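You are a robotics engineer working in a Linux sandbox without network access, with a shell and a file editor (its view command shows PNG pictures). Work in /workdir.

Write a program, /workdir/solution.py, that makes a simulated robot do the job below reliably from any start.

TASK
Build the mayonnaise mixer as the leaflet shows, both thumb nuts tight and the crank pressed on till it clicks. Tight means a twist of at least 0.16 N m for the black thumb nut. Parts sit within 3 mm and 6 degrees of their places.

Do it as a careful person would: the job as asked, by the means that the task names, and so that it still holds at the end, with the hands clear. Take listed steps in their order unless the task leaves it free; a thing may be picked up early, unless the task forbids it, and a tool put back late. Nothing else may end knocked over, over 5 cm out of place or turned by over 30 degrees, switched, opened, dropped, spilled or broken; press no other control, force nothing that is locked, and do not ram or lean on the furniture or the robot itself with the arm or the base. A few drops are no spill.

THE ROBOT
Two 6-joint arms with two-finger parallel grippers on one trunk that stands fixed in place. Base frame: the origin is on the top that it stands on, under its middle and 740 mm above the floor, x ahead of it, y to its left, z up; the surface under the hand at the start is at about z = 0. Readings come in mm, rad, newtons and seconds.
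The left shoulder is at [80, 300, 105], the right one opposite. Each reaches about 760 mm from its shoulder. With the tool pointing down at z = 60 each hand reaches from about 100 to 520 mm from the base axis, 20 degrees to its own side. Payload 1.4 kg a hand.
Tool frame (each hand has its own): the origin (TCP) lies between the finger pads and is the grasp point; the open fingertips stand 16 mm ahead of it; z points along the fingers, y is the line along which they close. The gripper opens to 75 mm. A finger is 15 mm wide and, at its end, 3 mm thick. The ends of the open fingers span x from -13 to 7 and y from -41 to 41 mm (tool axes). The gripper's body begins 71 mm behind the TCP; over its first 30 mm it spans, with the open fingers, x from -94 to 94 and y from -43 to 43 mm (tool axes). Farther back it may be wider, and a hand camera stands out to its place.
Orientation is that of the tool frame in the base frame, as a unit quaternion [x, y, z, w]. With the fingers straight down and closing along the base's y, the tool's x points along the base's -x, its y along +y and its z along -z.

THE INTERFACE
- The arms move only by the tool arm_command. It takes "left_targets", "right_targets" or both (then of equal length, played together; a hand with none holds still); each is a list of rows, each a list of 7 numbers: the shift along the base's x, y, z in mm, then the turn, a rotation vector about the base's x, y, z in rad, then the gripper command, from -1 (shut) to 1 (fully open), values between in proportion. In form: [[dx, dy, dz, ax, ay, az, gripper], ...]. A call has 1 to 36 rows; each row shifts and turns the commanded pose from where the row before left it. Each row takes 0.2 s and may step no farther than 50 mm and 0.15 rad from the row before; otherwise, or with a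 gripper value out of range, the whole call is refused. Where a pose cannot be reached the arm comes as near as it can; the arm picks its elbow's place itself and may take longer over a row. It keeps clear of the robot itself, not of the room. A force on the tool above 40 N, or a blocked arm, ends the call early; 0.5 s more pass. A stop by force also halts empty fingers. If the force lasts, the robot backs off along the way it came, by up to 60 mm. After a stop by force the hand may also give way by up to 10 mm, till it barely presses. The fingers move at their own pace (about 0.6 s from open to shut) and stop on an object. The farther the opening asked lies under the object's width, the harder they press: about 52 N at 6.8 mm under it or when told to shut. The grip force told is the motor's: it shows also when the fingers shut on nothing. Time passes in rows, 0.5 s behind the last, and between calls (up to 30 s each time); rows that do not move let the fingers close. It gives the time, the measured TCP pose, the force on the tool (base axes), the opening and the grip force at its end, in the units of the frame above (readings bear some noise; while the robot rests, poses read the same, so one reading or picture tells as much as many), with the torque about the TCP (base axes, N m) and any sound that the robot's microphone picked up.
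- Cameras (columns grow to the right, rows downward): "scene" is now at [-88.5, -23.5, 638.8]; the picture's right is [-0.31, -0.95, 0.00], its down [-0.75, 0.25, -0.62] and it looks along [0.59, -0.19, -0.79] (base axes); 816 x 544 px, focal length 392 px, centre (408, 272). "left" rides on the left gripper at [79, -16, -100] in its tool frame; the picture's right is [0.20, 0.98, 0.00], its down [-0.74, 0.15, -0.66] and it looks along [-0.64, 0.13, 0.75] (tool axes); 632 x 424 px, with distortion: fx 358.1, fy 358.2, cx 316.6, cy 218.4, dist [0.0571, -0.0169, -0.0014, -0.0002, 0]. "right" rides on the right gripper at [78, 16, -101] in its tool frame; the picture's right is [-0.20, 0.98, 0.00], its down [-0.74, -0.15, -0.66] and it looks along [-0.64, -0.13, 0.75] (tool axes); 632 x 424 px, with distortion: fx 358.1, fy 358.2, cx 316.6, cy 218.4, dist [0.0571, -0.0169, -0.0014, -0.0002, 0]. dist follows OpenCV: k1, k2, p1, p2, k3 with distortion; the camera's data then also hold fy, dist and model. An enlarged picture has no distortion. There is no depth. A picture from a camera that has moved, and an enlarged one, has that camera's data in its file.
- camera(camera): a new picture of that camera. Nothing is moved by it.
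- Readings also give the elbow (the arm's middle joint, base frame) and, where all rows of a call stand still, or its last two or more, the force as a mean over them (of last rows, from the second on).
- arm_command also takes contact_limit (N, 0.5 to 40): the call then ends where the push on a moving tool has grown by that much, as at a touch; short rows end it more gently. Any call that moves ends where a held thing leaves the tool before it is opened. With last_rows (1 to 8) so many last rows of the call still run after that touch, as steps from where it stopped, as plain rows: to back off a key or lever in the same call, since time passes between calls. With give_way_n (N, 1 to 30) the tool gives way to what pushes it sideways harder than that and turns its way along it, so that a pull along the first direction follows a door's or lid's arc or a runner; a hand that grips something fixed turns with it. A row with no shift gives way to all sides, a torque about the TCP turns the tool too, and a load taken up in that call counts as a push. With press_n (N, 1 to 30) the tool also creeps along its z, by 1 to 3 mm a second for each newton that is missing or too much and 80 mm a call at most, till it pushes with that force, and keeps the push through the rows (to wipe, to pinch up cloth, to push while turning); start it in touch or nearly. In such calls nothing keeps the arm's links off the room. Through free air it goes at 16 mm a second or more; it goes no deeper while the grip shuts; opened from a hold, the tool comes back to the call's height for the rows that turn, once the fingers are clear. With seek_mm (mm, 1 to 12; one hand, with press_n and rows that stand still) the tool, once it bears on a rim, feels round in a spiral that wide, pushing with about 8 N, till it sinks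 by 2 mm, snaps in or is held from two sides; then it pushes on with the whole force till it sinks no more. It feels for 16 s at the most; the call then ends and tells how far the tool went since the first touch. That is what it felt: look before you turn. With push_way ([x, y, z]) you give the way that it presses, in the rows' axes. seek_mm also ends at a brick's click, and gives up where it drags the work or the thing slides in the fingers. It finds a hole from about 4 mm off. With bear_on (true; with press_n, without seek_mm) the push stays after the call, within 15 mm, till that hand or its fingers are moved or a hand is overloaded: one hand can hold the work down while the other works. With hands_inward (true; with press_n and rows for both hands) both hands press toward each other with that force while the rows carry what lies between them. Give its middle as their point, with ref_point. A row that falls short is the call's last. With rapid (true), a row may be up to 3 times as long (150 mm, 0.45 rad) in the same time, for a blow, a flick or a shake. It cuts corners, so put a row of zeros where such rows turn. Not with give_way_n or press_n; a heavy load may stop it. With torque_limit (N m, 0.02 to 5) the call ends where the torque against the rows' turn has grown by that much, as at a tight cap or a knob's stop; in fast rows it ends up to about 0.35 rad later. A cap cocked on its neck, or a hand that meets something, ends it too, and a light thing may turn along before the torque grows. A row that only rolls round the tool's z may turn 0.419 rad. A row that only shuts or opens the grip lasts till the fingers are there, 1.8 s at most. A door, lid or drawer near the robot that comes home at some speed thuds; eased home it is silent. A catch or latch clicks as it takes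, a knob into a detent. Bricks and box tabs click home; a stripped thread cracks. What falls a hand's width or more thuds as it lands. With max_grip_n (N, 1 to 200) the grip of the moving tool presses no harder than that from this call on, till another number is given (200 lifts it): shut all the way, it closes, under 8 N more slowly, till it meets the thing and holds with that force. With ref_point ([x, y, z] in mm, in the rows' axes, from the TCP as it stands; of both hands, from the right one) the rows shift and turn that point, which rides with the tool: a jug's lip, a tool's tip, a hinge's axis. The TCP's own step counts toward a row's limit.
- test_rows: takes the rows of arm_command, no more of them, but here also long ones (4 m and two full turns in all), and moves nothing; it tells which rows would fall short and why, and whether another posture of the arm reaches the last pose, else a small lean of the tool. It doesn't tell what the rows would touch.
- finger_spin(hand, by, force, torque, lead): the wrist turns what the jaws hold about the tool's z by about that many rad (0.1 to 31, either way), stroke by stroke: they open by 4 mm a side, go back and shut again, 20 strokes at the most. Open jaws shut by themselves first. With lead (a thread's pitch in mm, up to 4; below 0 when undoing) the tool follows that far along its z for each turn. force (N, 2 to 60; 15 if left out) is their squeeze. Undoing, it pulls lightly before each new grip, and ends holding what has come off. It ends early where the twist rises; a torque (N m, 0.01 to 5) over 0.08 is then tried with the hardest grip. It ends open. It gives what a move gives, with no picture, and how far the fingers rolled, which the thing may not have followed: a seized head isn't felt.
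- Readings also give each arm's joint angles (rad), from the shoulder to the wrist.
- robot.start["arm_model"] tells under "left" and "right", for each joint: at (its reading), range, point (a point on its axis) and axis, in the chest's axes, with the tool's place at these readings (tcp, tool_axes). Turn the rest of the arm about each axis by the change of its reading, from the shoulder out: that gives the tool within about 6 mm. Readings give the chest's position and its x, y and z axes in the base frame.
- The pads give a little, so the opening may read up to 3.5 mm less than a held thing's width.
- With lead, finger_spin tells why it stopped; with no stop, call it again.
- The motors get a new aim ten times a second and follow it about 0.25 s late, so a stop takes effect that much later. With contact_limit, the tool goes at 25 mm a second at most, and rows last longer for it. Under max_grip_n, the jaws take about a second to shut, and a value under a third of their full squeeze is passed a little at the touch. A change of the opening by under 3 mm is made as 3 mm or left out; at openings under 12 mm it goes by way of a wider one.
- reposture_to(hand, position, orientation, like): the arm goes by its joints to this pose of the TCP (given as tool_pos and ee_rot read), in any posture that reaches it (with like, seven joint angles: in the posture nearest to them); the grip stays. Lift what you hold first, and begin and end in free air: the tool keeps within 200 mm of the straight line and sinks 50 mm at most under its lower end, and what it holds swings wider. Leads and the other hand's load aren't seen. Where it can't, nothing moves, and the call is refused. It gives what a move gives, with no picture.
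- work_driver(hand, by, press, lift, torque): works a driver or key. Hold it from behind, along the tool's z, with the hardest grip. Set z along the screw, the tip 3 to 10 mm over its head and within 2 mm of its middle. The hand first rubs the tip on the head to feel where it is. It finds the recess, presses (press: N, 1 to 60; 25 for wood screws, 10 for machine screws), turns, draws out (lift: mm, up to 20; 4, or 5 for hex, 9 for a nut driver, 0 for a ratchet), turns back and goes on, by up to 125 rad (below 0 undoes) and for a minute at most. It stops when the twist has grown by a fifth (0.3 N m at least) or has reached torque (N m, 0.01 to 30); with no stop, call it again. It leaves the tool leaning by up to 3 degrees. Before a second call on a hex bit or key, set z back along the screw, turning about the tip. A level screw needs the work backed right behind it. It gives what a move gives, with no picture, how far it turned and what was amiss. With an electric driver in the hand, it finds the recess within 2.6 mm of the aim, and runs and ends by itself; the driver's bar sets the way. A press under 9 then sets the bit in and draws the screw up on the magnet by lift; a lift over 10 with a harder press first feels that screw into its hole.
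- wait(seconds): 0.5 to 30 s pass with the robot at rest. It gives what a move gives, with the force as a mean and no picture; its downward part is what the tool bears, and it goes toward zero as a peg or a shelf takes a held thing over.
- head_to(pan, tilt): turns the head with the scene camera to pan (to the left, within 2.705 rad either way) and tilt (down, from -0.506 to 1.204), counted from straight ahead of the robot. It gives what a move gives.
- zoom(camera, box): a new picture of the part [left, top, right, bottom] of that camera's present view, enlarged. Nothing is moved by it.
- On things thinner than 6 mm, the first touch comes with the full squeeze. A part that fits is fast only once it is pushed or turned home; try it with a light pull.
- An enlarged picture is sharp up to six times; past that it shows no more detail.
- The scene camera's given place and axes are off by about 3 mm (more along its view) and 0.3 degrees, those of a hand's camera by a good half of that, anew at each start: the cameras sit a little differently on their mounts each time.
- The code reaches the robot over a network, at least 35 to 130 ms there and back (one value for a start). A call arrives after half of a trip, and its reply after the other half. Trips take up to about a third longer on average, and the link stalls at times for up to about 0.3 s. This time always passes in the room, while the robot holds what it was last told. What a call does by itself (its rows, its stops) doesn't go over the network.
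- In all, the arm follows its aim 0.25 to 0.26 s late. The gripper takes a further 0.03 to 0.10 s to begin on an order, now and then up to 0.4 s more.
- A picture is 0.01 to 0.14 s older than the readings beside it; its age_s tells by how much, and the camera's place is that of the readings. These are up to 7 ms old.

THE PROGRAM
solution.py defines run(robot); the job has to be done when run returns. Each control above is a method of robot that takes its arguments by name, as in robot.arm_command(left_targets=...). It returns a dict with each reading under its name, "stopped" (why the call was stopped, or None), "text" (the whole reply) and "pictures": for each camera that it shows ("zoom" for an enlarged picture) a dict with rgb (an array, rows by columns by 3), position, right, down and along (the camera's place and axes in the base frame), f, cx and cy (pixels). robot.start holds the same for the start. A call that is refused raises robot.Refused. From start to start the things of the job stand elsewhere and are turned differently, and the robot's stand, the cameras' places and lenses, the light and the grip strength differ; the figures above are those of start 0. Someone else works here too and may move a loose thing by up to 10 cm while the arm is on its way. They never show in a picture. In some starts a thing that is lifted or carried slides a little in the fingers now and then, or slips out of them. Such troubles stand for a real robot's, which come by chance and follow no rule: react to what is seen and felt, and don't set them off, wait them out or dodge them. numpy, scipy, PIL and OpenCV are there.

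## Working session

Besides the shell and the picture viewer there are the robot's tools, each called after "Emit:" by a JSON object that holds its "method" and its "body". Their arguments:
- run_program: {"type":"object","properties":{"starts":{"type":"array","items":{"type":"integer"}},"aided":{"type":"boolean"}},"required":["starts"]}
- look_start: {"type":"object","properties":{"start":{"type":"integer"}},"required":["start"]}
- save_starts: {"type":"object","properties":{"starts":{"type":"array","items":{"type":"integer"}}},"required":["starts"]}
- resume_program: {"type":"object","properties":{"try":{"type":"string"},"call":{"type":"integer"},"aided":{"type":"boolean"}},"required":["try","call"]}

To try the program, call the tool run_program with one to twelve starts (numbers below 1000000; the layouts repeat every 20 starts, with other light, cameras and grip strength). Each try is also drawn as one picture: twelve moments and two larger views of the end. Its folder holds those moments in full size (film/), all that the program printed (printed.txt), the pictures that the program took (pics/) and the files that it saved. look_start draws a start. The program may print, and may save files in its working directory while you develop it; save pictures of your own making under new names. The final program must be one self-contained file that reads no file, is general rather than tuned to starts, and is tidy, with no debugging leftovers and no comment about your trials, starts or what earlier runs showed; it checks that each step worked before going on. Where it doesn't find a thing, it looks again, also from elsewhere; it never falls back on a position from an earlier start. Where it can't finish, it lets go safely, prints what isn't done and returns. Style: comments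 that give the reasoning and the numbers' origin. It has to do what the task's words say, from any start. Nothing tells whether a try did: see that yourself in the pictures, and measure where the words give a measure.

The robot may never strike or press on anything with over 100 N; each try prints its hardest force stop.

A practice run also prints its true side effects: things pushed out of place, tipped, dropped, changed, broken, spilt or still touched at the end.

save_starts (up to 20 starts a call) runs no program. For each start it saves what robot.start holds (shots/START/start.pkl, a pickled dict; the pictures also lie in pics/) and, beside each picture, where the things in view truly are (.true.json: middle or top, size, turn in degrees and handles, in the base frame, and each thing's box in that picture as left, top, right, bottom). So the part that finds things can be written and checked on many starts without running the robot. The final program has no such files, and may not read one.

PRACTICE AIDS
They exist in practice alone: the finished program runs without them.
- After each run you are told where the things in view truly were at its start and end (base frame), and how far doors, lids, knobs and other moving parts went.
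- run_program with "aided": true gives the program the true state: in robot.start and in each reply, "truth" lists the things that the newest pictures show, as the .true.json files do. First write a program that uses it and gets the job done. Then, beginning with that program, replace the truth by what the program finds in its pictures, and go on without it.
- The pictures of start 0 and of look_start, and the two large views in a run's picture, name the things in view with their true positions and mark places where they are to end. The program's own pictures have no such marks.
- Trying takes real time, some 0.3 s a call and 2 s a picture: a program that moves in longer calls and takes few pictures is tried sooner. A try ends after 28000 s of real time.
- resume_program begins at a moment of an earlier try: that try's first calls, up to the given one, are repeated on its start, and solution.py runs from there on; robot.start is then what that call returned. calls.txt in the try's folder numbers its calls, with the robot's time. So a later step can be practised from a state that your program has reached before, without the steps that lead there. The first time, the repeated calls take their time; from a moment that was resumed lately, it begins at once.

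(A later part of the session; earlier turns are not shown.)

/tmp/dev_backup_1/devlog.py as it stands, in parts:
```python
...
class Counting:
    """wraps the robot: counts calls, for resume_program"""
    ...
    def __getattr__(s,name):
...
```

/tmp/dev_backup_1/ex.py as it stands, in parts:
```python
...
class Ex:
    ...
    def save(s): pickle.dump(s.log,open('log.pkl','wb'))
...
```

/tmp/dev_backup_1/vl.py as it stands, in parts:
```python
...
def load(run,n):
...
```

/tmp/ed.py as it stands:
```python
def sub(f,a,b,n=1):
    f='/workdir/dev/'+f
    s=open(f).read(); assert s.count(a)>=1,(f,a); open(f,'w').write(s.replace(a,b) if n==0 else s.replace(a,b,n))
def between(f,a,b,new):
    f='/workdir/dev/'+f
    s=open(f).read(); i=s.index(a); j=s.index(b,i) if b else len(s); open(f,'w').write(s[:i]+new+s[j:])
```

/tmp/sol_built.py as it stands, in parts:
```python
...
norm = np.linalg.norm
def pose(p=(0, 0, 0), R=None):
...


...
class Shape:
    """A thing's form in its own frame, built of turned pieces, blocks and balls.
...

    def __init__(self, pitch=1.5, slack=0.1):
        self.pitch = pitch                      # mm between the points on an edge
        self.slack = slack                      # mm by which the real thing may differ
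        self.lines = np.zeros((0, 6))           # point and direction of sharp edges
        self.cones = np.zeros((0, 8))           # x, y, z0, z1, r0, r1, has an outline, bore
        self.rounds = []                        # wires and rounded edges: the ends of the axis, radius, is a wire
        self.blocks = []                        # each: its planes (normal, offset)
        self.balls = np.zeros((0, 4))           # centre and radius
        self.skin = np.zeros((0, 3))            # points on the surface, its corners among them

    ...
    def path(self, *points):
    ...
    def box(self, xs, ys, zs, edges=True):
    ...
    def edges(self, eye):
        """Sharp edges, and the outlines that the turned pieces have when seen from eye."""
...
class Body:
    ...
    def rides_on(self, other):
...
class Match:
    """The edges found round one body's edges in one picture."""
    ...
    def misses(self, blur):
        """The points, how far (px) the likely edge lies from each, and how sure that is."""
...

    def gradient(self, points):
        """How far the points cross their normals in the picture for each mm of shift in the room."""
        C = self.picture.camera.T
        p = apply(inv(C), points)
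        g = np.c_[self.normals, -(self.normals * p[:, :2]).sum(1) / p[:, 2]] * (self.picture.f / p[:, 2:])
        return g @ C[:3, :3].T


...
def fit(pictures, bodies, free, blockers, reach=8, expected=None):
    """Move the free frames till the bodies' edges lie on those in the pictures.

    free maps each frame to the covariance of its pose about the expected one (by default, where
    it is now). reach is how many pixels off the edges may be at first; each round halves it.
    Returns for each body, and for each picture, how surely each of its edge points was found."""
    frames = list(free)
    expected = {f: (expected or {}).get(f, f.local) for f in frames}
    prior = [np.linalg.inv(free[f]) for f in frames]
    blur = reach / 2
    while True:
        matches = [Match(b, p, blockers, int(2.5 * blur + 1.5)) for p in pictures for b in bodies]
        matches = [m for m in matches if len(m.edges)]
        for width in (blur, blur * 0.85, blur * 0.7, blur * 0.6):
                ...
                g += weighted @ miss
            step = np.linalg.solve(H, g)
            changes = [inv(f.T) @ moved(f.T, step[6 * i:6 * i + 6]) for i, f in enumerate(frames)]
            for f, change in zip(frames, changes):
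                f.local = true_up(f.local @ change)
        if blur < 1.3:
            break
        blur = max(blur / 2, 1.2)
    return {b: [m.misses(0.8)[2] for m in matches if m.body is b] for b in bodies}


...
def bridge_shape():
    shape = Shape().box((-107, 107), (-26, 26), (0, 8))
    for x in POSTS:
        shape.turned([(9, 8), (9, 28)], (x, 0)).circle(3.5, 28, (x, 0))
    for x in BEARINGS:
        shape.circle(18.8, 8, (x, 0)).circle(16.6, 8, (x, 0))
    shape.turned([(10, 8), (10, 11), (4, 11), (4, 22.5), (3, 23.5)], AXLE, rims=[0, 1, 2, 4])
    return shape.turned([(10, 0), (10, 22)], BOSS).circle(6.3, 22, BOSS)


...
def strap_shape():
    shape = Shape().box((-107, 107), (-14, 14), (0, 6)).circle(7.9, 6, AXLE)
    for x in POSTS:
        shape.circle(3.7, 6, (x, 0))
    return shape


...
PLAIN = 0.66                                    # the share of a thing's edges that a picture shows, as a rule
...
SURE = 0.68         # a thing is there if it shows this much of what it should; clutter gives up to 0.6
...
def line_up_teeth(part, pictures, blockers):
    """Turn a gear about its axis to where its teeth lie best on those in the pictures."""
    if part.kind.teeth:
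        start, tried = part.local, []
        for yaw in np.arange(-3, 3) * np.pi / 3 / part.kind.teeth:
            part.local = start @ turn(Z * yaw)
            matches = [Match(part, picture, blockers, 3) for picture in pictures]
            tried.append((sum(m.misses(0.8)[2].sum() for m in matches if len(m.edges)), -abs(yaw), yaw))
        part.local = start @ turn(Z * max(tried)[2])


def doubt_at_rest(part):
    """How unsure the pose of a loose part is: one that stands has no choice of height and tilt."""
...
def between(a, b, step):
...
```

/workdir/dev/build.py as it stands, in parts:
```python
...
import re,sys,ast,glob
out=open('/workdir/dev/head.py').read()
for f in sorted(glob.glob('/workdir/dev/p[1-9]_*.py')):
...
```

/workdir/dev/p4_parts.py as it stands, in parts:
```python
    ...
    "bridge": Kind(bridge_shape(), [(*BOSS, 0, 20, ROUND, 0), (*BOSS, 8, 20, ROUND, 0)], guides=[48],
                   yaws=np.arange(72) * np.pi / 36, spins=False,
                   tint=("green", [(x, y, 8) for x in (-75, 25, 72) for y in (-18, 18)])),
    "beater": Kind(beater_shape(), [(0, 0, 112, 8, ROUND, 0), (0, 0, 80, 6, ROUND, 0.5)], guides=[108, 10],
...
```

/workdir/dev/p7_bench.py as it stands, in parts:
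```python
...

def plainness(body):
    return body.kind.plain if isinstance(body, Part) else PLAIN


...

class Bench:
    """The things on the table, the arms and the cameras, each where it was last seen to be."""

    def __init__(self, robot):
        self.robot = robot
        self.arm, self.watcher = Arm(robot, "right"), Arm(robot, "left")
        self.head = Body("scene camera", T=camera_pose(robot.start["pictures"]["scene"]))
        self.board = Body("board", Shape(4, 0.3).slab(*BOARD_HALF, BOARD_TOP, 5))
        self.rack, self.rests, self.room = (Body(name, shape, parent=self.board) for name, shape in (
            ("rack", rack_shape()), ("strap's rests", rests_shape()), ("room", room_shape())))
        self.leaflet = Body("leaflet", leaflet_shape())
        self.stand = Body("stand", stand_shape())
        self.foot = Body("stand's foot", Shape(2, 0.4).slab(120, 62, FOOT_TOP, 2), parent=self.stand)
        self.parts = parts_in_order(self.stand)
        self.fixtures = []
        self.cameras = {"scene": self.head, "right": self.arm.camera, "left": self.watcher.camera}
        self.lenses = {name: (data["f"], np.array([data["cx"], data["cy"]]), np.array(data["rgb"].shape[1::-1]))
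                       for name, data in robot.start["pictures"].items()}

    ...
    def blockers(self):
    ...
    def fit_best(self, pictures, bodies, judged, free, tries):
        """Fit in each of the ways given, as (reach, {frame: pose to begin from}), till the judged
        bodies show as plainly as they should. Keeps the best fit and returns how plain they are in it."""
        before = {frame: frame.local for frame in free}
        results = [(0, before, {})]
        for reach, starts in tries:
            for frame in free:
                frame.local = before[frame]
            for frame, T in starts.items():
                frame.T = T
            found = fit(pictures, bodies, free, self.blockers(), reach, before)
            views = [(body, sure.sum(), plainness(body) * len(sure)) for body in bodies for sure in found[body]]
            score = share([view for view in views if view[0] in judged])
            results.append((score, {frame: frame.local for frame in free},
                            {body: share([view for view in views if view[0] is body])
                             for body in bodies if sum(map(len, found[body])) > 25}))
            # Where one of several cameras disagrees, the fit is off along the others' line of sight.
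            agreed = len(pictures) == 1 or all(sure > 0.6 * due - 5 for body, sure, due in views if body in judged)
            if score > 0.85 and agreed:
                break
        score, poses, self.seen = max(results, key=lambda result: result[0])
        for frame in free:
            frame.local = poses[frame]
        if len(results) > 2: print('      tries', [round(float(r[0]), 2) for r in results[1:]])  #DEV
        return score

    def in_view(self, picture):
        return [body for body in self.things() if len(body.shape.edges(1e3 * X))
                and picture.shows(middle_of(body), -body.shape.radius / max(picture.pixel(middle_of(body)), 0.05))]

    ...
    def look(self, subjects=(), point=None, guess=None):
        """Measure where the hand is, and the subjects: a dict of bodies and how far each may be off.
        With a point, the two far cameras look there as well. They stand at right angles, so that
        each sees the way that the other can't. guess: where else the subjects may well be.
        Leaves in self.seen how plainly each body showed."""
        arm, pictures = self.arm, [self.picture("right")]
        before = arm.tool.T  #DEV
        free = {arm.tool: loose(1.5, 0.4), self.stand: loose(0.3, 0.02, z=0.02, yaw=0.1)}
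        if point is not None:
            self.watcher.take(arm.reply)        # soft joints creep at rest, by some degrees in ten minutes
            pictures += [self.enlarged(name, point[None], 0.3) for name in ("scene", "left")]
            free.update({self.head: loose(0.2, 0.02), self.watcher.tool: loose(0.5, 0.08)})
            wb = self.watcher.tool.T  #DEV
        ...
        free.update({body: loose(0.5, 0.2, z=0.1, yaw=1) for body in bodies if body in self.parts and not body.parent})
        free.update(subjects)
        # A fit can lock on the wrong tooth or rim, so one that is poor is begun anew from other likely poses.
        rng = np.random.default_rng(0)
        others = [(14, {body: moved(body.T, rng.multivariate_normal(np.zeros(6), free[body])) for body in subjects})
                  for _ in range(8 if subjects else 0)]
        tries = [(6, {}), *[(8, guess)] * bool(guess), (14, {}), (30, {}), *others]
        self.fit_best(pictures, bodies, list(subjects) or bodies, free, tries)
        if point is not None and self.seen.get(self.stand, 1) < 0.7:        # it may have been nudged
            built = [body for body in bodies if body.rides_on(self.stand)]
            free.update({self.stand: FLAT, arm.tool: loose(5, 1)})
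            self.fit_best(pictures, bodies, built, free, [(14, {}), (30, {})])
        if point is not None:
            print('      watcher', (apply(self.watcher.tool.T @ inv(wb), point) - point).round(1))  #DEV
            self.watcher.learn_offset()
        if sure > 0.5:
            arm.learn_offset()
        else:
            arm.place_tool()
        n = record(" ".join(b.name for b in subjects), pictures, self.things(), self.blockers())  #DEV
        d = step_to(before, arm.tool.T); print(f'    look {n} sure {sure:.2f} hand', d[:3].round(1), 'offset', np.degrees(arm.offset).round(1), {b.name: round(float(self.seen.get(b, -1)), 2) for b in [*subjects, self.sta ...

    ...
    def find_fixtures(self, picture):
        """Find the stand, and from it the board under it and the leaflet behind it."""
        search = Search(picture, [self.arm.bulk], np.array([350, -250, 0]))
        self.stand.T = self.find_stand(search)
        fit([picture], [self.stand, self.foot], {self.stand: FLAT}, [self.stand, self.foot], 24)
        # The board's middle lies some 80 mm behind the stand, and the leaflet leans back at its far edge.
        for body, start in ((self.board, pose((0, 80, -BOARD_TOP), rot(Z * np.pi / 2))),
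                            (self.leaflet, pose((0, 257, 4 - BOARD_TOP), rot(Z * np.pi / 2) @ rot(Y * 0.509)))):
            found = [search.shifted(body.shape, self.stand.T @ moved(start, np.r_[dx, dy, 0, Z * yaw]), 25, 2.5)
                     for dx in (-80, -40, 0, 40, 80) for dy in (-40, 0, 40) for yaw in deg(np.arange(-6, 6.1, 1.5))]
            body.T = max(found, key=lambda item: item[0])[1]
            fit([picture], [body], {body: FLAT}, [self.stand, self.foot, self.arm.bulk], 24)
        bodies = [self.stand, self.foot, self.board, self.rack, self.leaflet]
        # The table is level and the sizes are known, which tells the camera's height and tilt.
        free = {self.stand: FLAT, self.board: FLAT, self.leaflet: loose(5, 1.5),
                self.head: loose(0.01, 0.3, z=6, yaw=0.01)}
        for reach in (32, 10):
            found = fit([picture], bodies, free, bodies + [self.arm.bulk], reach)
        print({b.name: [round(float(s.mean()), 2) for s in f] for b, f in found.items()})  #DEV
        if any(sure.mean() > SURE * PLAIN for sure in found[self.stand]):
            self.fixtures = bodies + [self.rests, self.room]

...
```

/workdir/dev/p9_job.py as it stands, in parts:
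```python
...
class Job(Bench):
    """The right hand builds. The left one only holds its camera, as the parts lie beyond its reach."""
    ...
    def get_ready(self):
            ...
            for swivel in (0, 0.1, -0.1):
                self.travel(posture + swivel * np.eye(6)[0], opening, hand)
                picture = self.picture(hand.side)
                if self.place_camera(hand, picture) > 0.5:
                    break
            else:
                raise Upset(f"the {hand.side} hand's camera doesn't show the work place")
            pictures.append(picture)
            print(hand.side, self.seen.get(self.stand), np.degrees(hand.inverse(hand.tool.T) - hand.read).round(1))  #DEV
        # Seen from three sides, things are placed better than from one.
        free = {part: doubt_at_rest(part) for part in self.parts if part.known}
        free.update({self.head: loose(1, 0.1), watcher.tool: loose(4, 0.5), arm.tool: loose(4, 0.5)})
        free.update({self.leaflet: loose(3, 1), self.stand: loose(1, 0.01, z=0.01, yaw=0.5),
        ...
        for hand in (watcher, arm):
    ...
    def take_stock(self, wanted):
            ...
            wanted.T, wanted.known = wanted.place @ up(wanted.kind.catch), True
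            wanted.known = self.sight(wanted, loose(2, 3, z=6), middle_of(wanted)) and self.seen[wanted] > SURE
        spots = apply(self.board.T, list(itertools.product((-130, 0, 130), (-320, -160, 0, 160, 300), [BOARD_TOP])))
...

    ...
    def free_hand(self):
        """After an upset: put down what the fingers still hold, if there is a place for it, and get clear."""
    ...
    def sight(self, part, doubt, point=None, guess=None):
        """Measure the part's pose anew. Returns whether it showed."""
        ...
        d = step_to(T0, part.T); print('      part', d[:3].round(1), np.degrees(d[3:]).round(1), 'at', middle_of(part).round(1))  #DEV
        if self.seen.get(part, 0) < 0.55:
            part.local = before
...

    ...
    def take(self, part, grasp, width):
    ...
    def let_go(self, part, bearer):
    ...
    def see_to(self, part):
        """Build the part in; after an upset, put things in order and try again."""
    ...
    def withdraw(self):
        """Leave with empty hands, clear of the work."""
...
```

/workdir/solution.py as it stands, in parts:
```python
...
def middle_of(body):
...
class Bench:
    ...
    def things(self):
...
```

```bash
cd /tmp; cat > /tmp/e3.py <<'EOF'
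from ed import *
f='p1_geom.py'
sub(f,'''    def __init__(self, pitch=1.5, slack=0.1):''','''    def __init__(self, pitch=1.5, slack=0.1, bar=False):''')
sub(f,'''        self.lines = np.zeros((0, 6)) ''','''        self.bar = bar                          # it is long along x
        self.lines = np.zeros((0, 6)) ''')
import re,glob
f=[g for g in ('p1_geom.py','p2_vision.py') if 'def gradient' in open('/workdir/dev/'+g).read()][0]
sub(f,'''    def gradient(self, points):''','''    def found(self):
        """How many of the points were found. A bar's flanks count little, as they would match wherever
        along them it is taken to be."""
        flank = self.body.shape.bar & (abs(self.edges[:, 3]) > 0.9)
        return np.average(self.misses(0.8)[2], weights=np.where(flank, 0.05, 1)) * len(self.edges)

    def gradient(self, points):''')
f='p2_vision.py'
sub(f,'''    Returns for each body, and for each picture, how surely each of its edge points was found."""''',
'''    Returns for each view of a body: the body, how many of its edge points were found, and of how many."""''')
sub(f,'''    return {b: [m.misses(0.8)[2] for m in matches if m.body is b] for b in bodies}''',
'''    return [(m.body, m.found(), len(m.edges)) for m in matches]''')
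f='p4_parts.py'
sub(f,'''shape = Shape().box((-107, 107), (-26, 26), (0, 8))''','''shape = Shape(bar=True).box((-107, 107), (-26, 26), (0, 8))''')
sub(f,'''shape = Shape().box((-107, 107), (-14, 14), (0, 6))''','''shape = Shape(bar=True).box((-107, 107), (-14, 14), (0, 6))''')
f='p6_find.py'
sub(f,'''sum(m.misses(0.8)[2].sum() for m in matches if len(m.edges))''','''sum(m.found() for m in matches if len(m.edges))''')
f='p7_bench.py'
between(f,'def plainness(body):','class Bench:','''def due(body, count):
    """How many of so many edge points a picture shows of the body, as a rule."""
    return count * (body.kind.plain if isinstance(body, Part) else PLAIN)


def share(views):
    """How much these views show of what they should; a few points alone count for little."""
    return sum(found for _, found, _ in views) / (sum(due(body, count) for body, _, count in views) + 3)


''')
between(f,'''        before = {frame: frame.local for frame in free}
        results''','''        for frame in free:
            frame.local = poses''','''        before = {frame: frame.local for frame in free}
        results = [(0, before, [])]
        for reach, starts in tries:
            for frame in free:
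                frame.local = before[frame]
            for frame, T in starts.items():
                frame.T = T
            views = fit(pictures, bodies, free, self.blockers(), reach, before)
            verdicts = [view for view in views if view[0] in judged]
            results.append((share(verdicts), {frame: frame.local for frame in free}, views))
            # Where one of several cameras disagrees, the fit is off along the others' line of sight.
            agreed = len(pictures) == 1 or all(found > 0.6 * due(body, count) - 5 for body, found, count in verdicts)
            if share(verdicts) > 0.85 and agreed:
                break
        score, poses, self.views = max(results, key=lambda result: result[0])
        if len(results) > 2: print('      tries', [round(float(r[0]), 2) for r in results[1:]])  #DEV
''')
sub(f,'''    def in_view(self, picture):''','''    def seen(self, body, unseen=0):
        """How plainly the body, with all that rides on it, showed in the last fit; unseen if it was hardly in view."""
        views = [view for view in self.views if view[0].rides_on(body)]
        return share(views) if sum(count for _, _, count in views) > 25 else unseen

    def in_view(self, picture):''')
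sub(f,'''where else the subjects may well be.
        Leaves in self.seen how plainly each body showed."""''','''where else the subjects may well be."""''')
sub(f,'''        self.fixtures = []
''','''        self.fixtures, self.views = [], []
''')
sub(f,'''            found = fit([picture], bodies, free, bodies + [self.arm.bulk], reach)
''','''            views = fit([picture], bodies, free, bodies + [self.arm.bulk], reach)
''')
sub(f,'''        print({b.name: [round(float(s.mean()), 2) for s in f] for b, f in found.items()})  #DEV
''','''        print({b.name: round(f / n, 2) for b, f, n in views})  #DEV
''')
sub(f,'''        if any(sure.mean() > SURE * PLAIN for sure in found[self.stand]):''','''        if share([view for view in views if view[0] is self.stand]) > SURE:''')
for f in ('p7_bench.py','p9_job.py'):
    s=open('/workdir/dev/'+f).read()
    s=s.replace('self.seen.get(part, 0)','self.seen(part)').replace('self.seen.get(self.stand, 1)','self.seen(self.stand, unseen=1)').replace('self.seen[wanted]','self.seen(wanted)').replace('self.seen.get(b, -1)','self.seen(b, -1)').replace('self.seen.get(self.stand)','self.seen(self.stand)')
    open('/workdir/dev/'+f,'w').write(s)
EOF
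python e3.py; cd /workdir; grep -n "self.seen\|plainness\|\.seen" dev/p*.py /tmp/mock*.py | cut -c1-170; python dev/build.py /tmp/sol_built.py
cat > /tmp/even.py <<'EOF'
import sys,glob,os,collections; sys.path.insert(0,'/workdir/dev')
from vl import *
def scores(bs,pics,bl):
    ms=[Match(b,p,bl,4) for b in bs for p in pics]
    return share([(m.body,m.found(),len(m.edges)) for m in ms if len(m.edges)])
D=collections.defaultdict(list)
for run in sys.argv[1:]:
    for f in sorted(glob.glob(f'/workdir/runs/{run}/looks/*_strap*.pkl')+glob.glob(f'/workdir/runs/{run}/looks/*[0-9]_bridge.pkl')+glob.glob(f'/workdir/runs/{run}/looks/*_survey.pkl')):
        n=os.path.basename(f)[:3]
        d,allb,bodies,arms,pics=load(run,n); bl=bodies+arms
        for name in (['strap','bridge'] if d['tag']=='survey' else [d['tag'].split()[0]]):
          part=allb[name]; kind=name+' survey'*(d['tag']=='survey')
          D[kind,len(pics)].append((scores([part],pics,bl),run[-3:],n))
          if len(pics)==1:
            T=part.T
            for s in (-50,-25,12,35):
                part.T=T@pose(X*s); fit(pics,[part],{part:doubt_at_rest(part)},bl,6)
                if norm(part.T[:3,3]-T[:3,3])>5: D['wrong '+kind,1].append((scores([part],pics,bl),run[-3:],n))
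            part.T=T
for k in sorted(D):
    v=D[k]; a=np.array([x[0] for x in v]); print(k,len(v),np.percentile(a,[0,5,50,95,100]).round(2),min(v)[1:],max(v)[1:])
EOF
cd runs; (OMP_NUM_THREADS=1 python /tmp/even.py 030_* > /tmp/e1.txt &  OMP_NUM_THREADS=1 python /tmp/even.py 031_* > /tmp/e2.txt; wait); cat /tmp/e1.txt; echo; cat /tmp/e2.txt
```

```text
dev/p7_bench.py:140:        if point is not None and self.seen(self.stand, unseen=1) < 0.7:        # it may have been nudged
dev/p7_bench.py:152:        d = step_to(before, arm.tool.T); print(f'    look {n} sure {sure:.2f} hand', d[:3].round(1), 'offset', np.degrees(arm.offset).round(1), {b.nam
dev/p9_job.py:100:            print(hand.side, self.seen(self.stand), np.degrees(hand.inverse(hand.tool.T) - hand.read).round(1))  #DEV
dev/p9_job.py:126:            wanted.known = self.sight(wanted, loose(2, 3, z=6), middle_of(wanted)) and self.seen(wanted) > SURE
dev/p9_job.py:180:        if self.seen(part) < 0.55:
dev/p9_job.py:182:        return self.seen(part) >= 0.55
dev/p9_job.py:189:        if point is not None and self.seen(self.stand, unseen=1) < 0.45:
/tmp/mock.py:33:        s.seen={b:1 for b in s.things()}; s.robot.pics+=1+2*(point is not None); rng=s.rng
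unused: []
undefined: set()
2283 lines; over 120: []
['print(f"The {nut.name} took a twist of {twist:.2f} N m.")', 'print(f"{part.name}: {upset}")', 'print(f"On leaving: {upset}")', 'print(f"Stopping: {upset}")', 'print(f"Not built in: {\', \'.join(left)}." if left else "The mixer is built.")']
('bridge', 1) 36 [0.93 0.97 1.03 1.07 1.09] ('120', '009') ('136', '010')
('bridge', 3) 40 [1.03 1.04 1.08 1.11 1.13] ('133', '012') ('128', '015')
('bridge survey', 1) 12 [1.05 1.06 1.09 1.13 1.14] ('122', '001') ('130', '001')
('strap', 1) 36 [1.11 1.17 1.25 1.28 1.28] ('135', '067') ('132', '057')
('strap', 3) 64 [1.11 1.12 1.16 1.21 1.22] ('135', '069') ('128', '061')
('strap survey', 1) 12 [1.15 1.16 1.17 1.21 1.21] ('122', '001') ('128', '001')
('wrong bridge', 1) 144 [0.19 0.24 0.33 0.41 0.46] ('121', '010') ('130', '013')
('wrong bridge survey', 1) 48 [0.21 0.22 0.28 0.36 0.38] ('120', '001') ('123', '001')
('wrong strap', 1) 144 [0.23 0.33 0.48 0.62 0.72] ('121', '054') ('128', '060')
('wrong strap survey', 1) 48 [0.23 0.24 0.32 0.42 0.46] ('120', '001') ('121', '001')

('bridge', 1) 39 [0.8  0.86 1.04 1.1  1.12] ('144', '013') ('147', '011')
('bridge', 3) 42 [1.05 1.06 1.08 1.12 1.13] ('158', '012') ('147', '015')
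('bridge survey', 1) 12 [1.06 1.07 1.1  1.15 1.15] ('151', '001') ('145', '001')
('strap', 1) 36 [1.   1.13 1.26 1.28 1.28] ('159', '051') ('145', '062')
('strap', 3) 64 [1.1  1.12 1.17 1.23 1.23] ('138', '054') ('139', '055')
('strap survey', 1) 12 [1.16 1.16 1.19 1.21 1.21] ('151', '001') ('145', '001')
('wrong bridge', 1) 156 [0.19 0.24 0.31 0.42 0.48] ('138', '009') ('143', '010')
('wrong bridge survey', 1) 48 [0.21 0.22 0.29 0.39 0.43] ('158', '001') ('151', '001')
('wrong strap', 1) 144 [0.26 0.32 0.47 0.62 0.72] ('139', '051') ('159', '051')
('wrong strap survey', 1) 48 [0.22 0.24 0.33 0.44 0.59] ('158', '001') ('149', '001')
```

```bash
cd /workdir/runs; for k in strap bridge jar; do grep -h "^   $k [01]\." 03[01]_*/log.txt | awk '{print $2}' | sort -n | tr '\n' ' '; echo; done; sed -n 1,80p /tmp/mock.py
```

```text
1.1 1.1 1.11 1.11 1.11 1.11 1.12 1.12 1.12 1.12 1.12 1.12 1.12 1.13 1.13 1.13 1.14 1.14 1.14 1.14 1.14 1.15 1.15 1.16 
0.95 1.06 1.07 1.07 1.08 1.08 1.08 1.08 1.08 1.09 1.09 1.09 1.09 1.1 1.1 1.1 1.11 1.11 1.12 1.12 1.13 1.14 1.15 1.15 1.16 
0.99 1.06 1.07 1.09 1.1 1.11 1.12 1.15 1.16 1.16 1.17 1.17 1.17 1.18 1.18 1.19 1.19 1.19 1.21 1.22 1.23 1.24 1.25 1.28 1.29 
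"""kinematic mock: mock.py 'range(20)' seed [v]"""
import sys,io,contextlib,traceback; sys.path.insert(0,'/tmp')
from tplan import *
import p9_job, p5_arm, p7_bench
from p9_job import *
p9_job.checkpoint=lambda *a:None; p5_arm.trace=lambda *a:None
np.set_printoptions(linewidth=200,suppress=True,precision=2)
class Fake:
    class Refused(Exception): pass
    def __init__(s,start): s.start=start; s.r={k:v for k,v in start.items() if k!='pictures'}; s.t=0; s.n=0; s.worst={}; s.width=0
    def arm_command(s,right_targets,**o):
        job=s.job; arm=job.arm; s.n+=1; qs=[]
        for row in right_targets:
            assert norm(row[:3])<=50 and norm(row[3:6])<=.15 and -1<=row[6]<=1,row
            s.cmd=moved(s.cmd,np.array(row[:6])); q=inverse(s.cmd,SHOULDERS['right']); assert np.isfinite(q).all(); qs.append(q)
        s.t+=.2*len(right_targets)+.6
        op=(row[6]+1)*37.5
        if op<1: op=s.width-.7
        if o.get('push'): pass
        skip=[job.current] if job.current else []
        g=np.array(gaps(job,arm,np.array(qs)+arm.offset,max(op,arm.opening),skip))[:2].min(1)
        where=[f.name for f in traceback.extract_stack() if f.filename.endswith('p9_job.py')][2:4]
        if g.min()<-.5 and 'lower' not in where: key=(job.current.name if job.current else '',*where); s.worst[key]=np.minimum(s.worst.get(key,99),g).round(1)
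        r=dict(s.r); r['right_joint angles']=np.insert(q,2,0); r['right_opening']=op; r['stopped']=None; r['time_s']=s.t; r['right_ft_force']=[0,0,0]
        down=job.current and job.current.height<.1 and op<30
        r['right_torque']=[0,0,.4 if down else 0]
        if 'torque_limit' in o and down: r['stopped']='torque'
        return r
    def reposture_to(s,**k): return s.arm_command([[0,0,0,0,0,0,2*s.job.arm.asked/75-1]])
class MJob(Job):
    current=None
    def look(s,subjects=(),point=None,guess=None):
        s.seen={b:1 for b in s.things()}; s.robot.pics+=1+2*(point is not None); rng=s.rng
        s.arm.offset=s.off0+deg(rng.normal(0,[.1,.1,.1,.4,.3,.3])); s.arm.place_tool()
        for p in subjects:
            if p is s.arm.held and not getattr(p,'shook',0): p.T=moved(p.T,np.r_[rng.normal(0,.7,3),deg(rng.normal(0,1,3))]); p.shook=1
            if guess and p in guess: p.T=guess[p]
    def take(s,part,grasp,width): s.robot.width=width; part.shook=0; s.moves+=1; super().take(part,grasp,width)
    def set_down(s,part,stop):
        super().set_down(part,stop); part.T=moved(part.T,np.r_[s.rng.normal(0,2,2),0,0,0,deg(s.rng.normal(0,3))])
    def press_home(s,c): c.fast=True; s.arm.follow(s.arm.line(up(-c.height)@s.arm.tool.T))
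    def see_let_go(s,p): p.T=s.over_seat(p,6*(p.kind is KINDS['nut']))[0]@turn(-X*0); p.T=p.place@up(p.height)@turn(Z*rotvec(inv(p.place)@p.T)[2]); s.robot.pics+=3
    def take_stock(s,w): s.travel(PARK)
    def build_in(s,p):
        s.current=p; s.moves=0; t=time.time()
        try: super().build_in(p)
        except Upset as e: s.log.append(f'!{p.name}: {e} ({[f.name for f in traceback.extract_tb(e.__traceback__)][2:5]})'); raise
        if s.moves>1: s.log.append(f'{p.name} x{s.moves}')
        if time.time()-t>20: s.log.append(f'[{p.name} {time.time()-t:.0f}s]')
def go(s,seed,v=False,off=None):
    w=world(s); r=Fake(w.robot.start); job=MJob(r); r.job=job; r.pics=0; job.rng=rng=np.random.default_rng(seed*100+s); job.log=[]
    for a,b in ((job.board,w.board),(job.stand,w.stand),(job.leaflet,w.leaflet)): a.T=b.T
    job.fixtures=[job.stand,job.foot,job.board,job.rack,job.leaflet,job.rests,job.room]
    for a,b in zip(job.parts,w.parts):
        a.T,a.known=b.T,b.known
    for p in job.parts:
        if not p.known: p.T=pose((500,-560,12)); p.known=True
    job.off0=job.arm.offset=deg(rng.uniform(-1,1,6)*[.7,.7,.7,5,5,5]) if off is None else deg(np.array(off))
    job.arm.lags[:]=0; job.arm.place_tool(); r.cmd=links(job.arm.read,SHOULDERS['right'])[3]
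    job.watcher.read=WATCH; job.watcher.opening=3; job.watcher.place_tool()
    t=time.time()
    with contextlib.redirect_stdout(sys.stdout if v else io.StringIO()):
        try: job.travel(PARK); job.build(); job.withdraw()
        except Upset as e: job.log.append(str(e))
        except Exception: job.log.append(traceback.format_exc())
    print(s,np.degrees(job.off0[3:]).round(1),'OK' if all(p.done for p in job.parts) else 'FAILED',f'sim {r.t:.0f} calls {r.n} pics {r.pics} cpu {time.time()-t:.0f}','; '.join(job.log),{k:list(map(float,g)) for k,g in r.worst.items()},flush=True)
if __name__=='__main__':
    for s in eval(sys.argv[1]): go(s,int(sys.argv[2]),'v' in sys.argv[3:],eval(sys.argv[3]) if sys.argv[3:] and sys.argv[3]!='v' else None)
```

```bash
cd /tmp; python - <<'EOF'
from ed import *
sub('p4_parts.py','''yaws=np.arange(72) * np.pi / 36, spins=False,
                  tint=("steel"''','''yaws=np.arange(72) * np.pi / 36, spins=False, plain=0.74,
                  tint=("steel"''')
s=open('/tmp/mock.py').read().replace("s.seen={b:1 for b in s.things()}; ","").replace("    current=None\n","    current=None\n    def seen(s,b,unseen=0): return 1\n"); open('/tmp/mock.py','w').write(s)
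EOF
cat > /workdir/dev/run_drop.py <<'EOF'
"""practice only: lets each chosen part fall once in mid-carry, to try the recovery"""
import sys; sys.path.insert(0,'/workdir/dev')
from p9_job import *
import p9_job, devlog, pickle, traceback, re, time, os
np.set_printoptions(linewidth=200,suppress=True,precision=3)
p9_job.TRIES=4
class Dropper(devlog.Counting):
    job=None; todo=set(); rng=None
    def arm_command(s,**k):
        f=devlog.Counting.__getattr__(s,'arm_command'); job=s.job; rows=k.get('right_targets')
        part=job and job.arm.held
        if part and rows and len(rows)>10 and part.name in s.todo and any(x.name=='carry' for x in traceback.extract_stack()):
            s.todo.discard(part.name); n=int(s.rng.integers(4,min(len(rows)-2,24)))
            rows=[list(r) for r in rows[:n+2]]
            for r in rows[n-1:]: r[6]=min(1,2*(job.arm.opening+12)/75-1)
            r=f(right_targets=rows); job.arm.take(r)
            print(f'DROP {part.name}: row {n} from',middle_of(part).round())
            r=dict(f(right_targets=[[0,0,0,0,0,0,-1]]*4)); r['stopped']='dropped'
            return r
        return f(**k)
def run(robot):
    robot=Dropper(robot); out=sys.stdout; sys.stdout=open('log.txt','w',buffering=1)
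    seed=int(re.search(r'start(\d+)',os.getcwd()).group(1)); robot.rng=np.random.default_rng(seed)
    try:
        job=Job(robot); job.get_ready(); robot.job=job
        parts=job.parts[:7] if seed%2==0 else job.parts
        robot.todo={p.name for p in (parts if seed%2==0 else parts[7:])}
        for p in parts:
            if (isinstance(p.bearer,Part) and not p.bearer.done) or ('nut' in p.name and not job.parts[7].done): continue
            try: job.see_to(p); print(f'OK {p.name}: ')
            except Upset as u:
                print('FAILED:',u)
                try:
                    job.free_hand()
                    if job.arm.held: job.let_go(job.arm.held,None)
                except Upset as u: print('free:',u)
                p.done=False
        job.withdraw()
    except Exception: traceback.print_exc(file=sys.stdout)
    sys.stdout=out
    print(' '.join(l[:100].strip()+';' for l in open('log.txt') if re.match(r'FAILED|Traceback|\w+Error',l)))
    devlog.save(); pickle.dump(robot.truth,open('truth.pkl','wb'))
EOF
cd /workdir; OMP_NUM_THREADS=1 python /tmp/mock.py '[3]' 1; cp dev/run_drop.py solution.py
```

```text
3 [ 3.6  3.6 -4. ] OK sim 1041 calls 516 pics 257 cpu 19 crank x2 {('strap', 'build_in', 'put_in'): [-3.5, 28.2]}
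```

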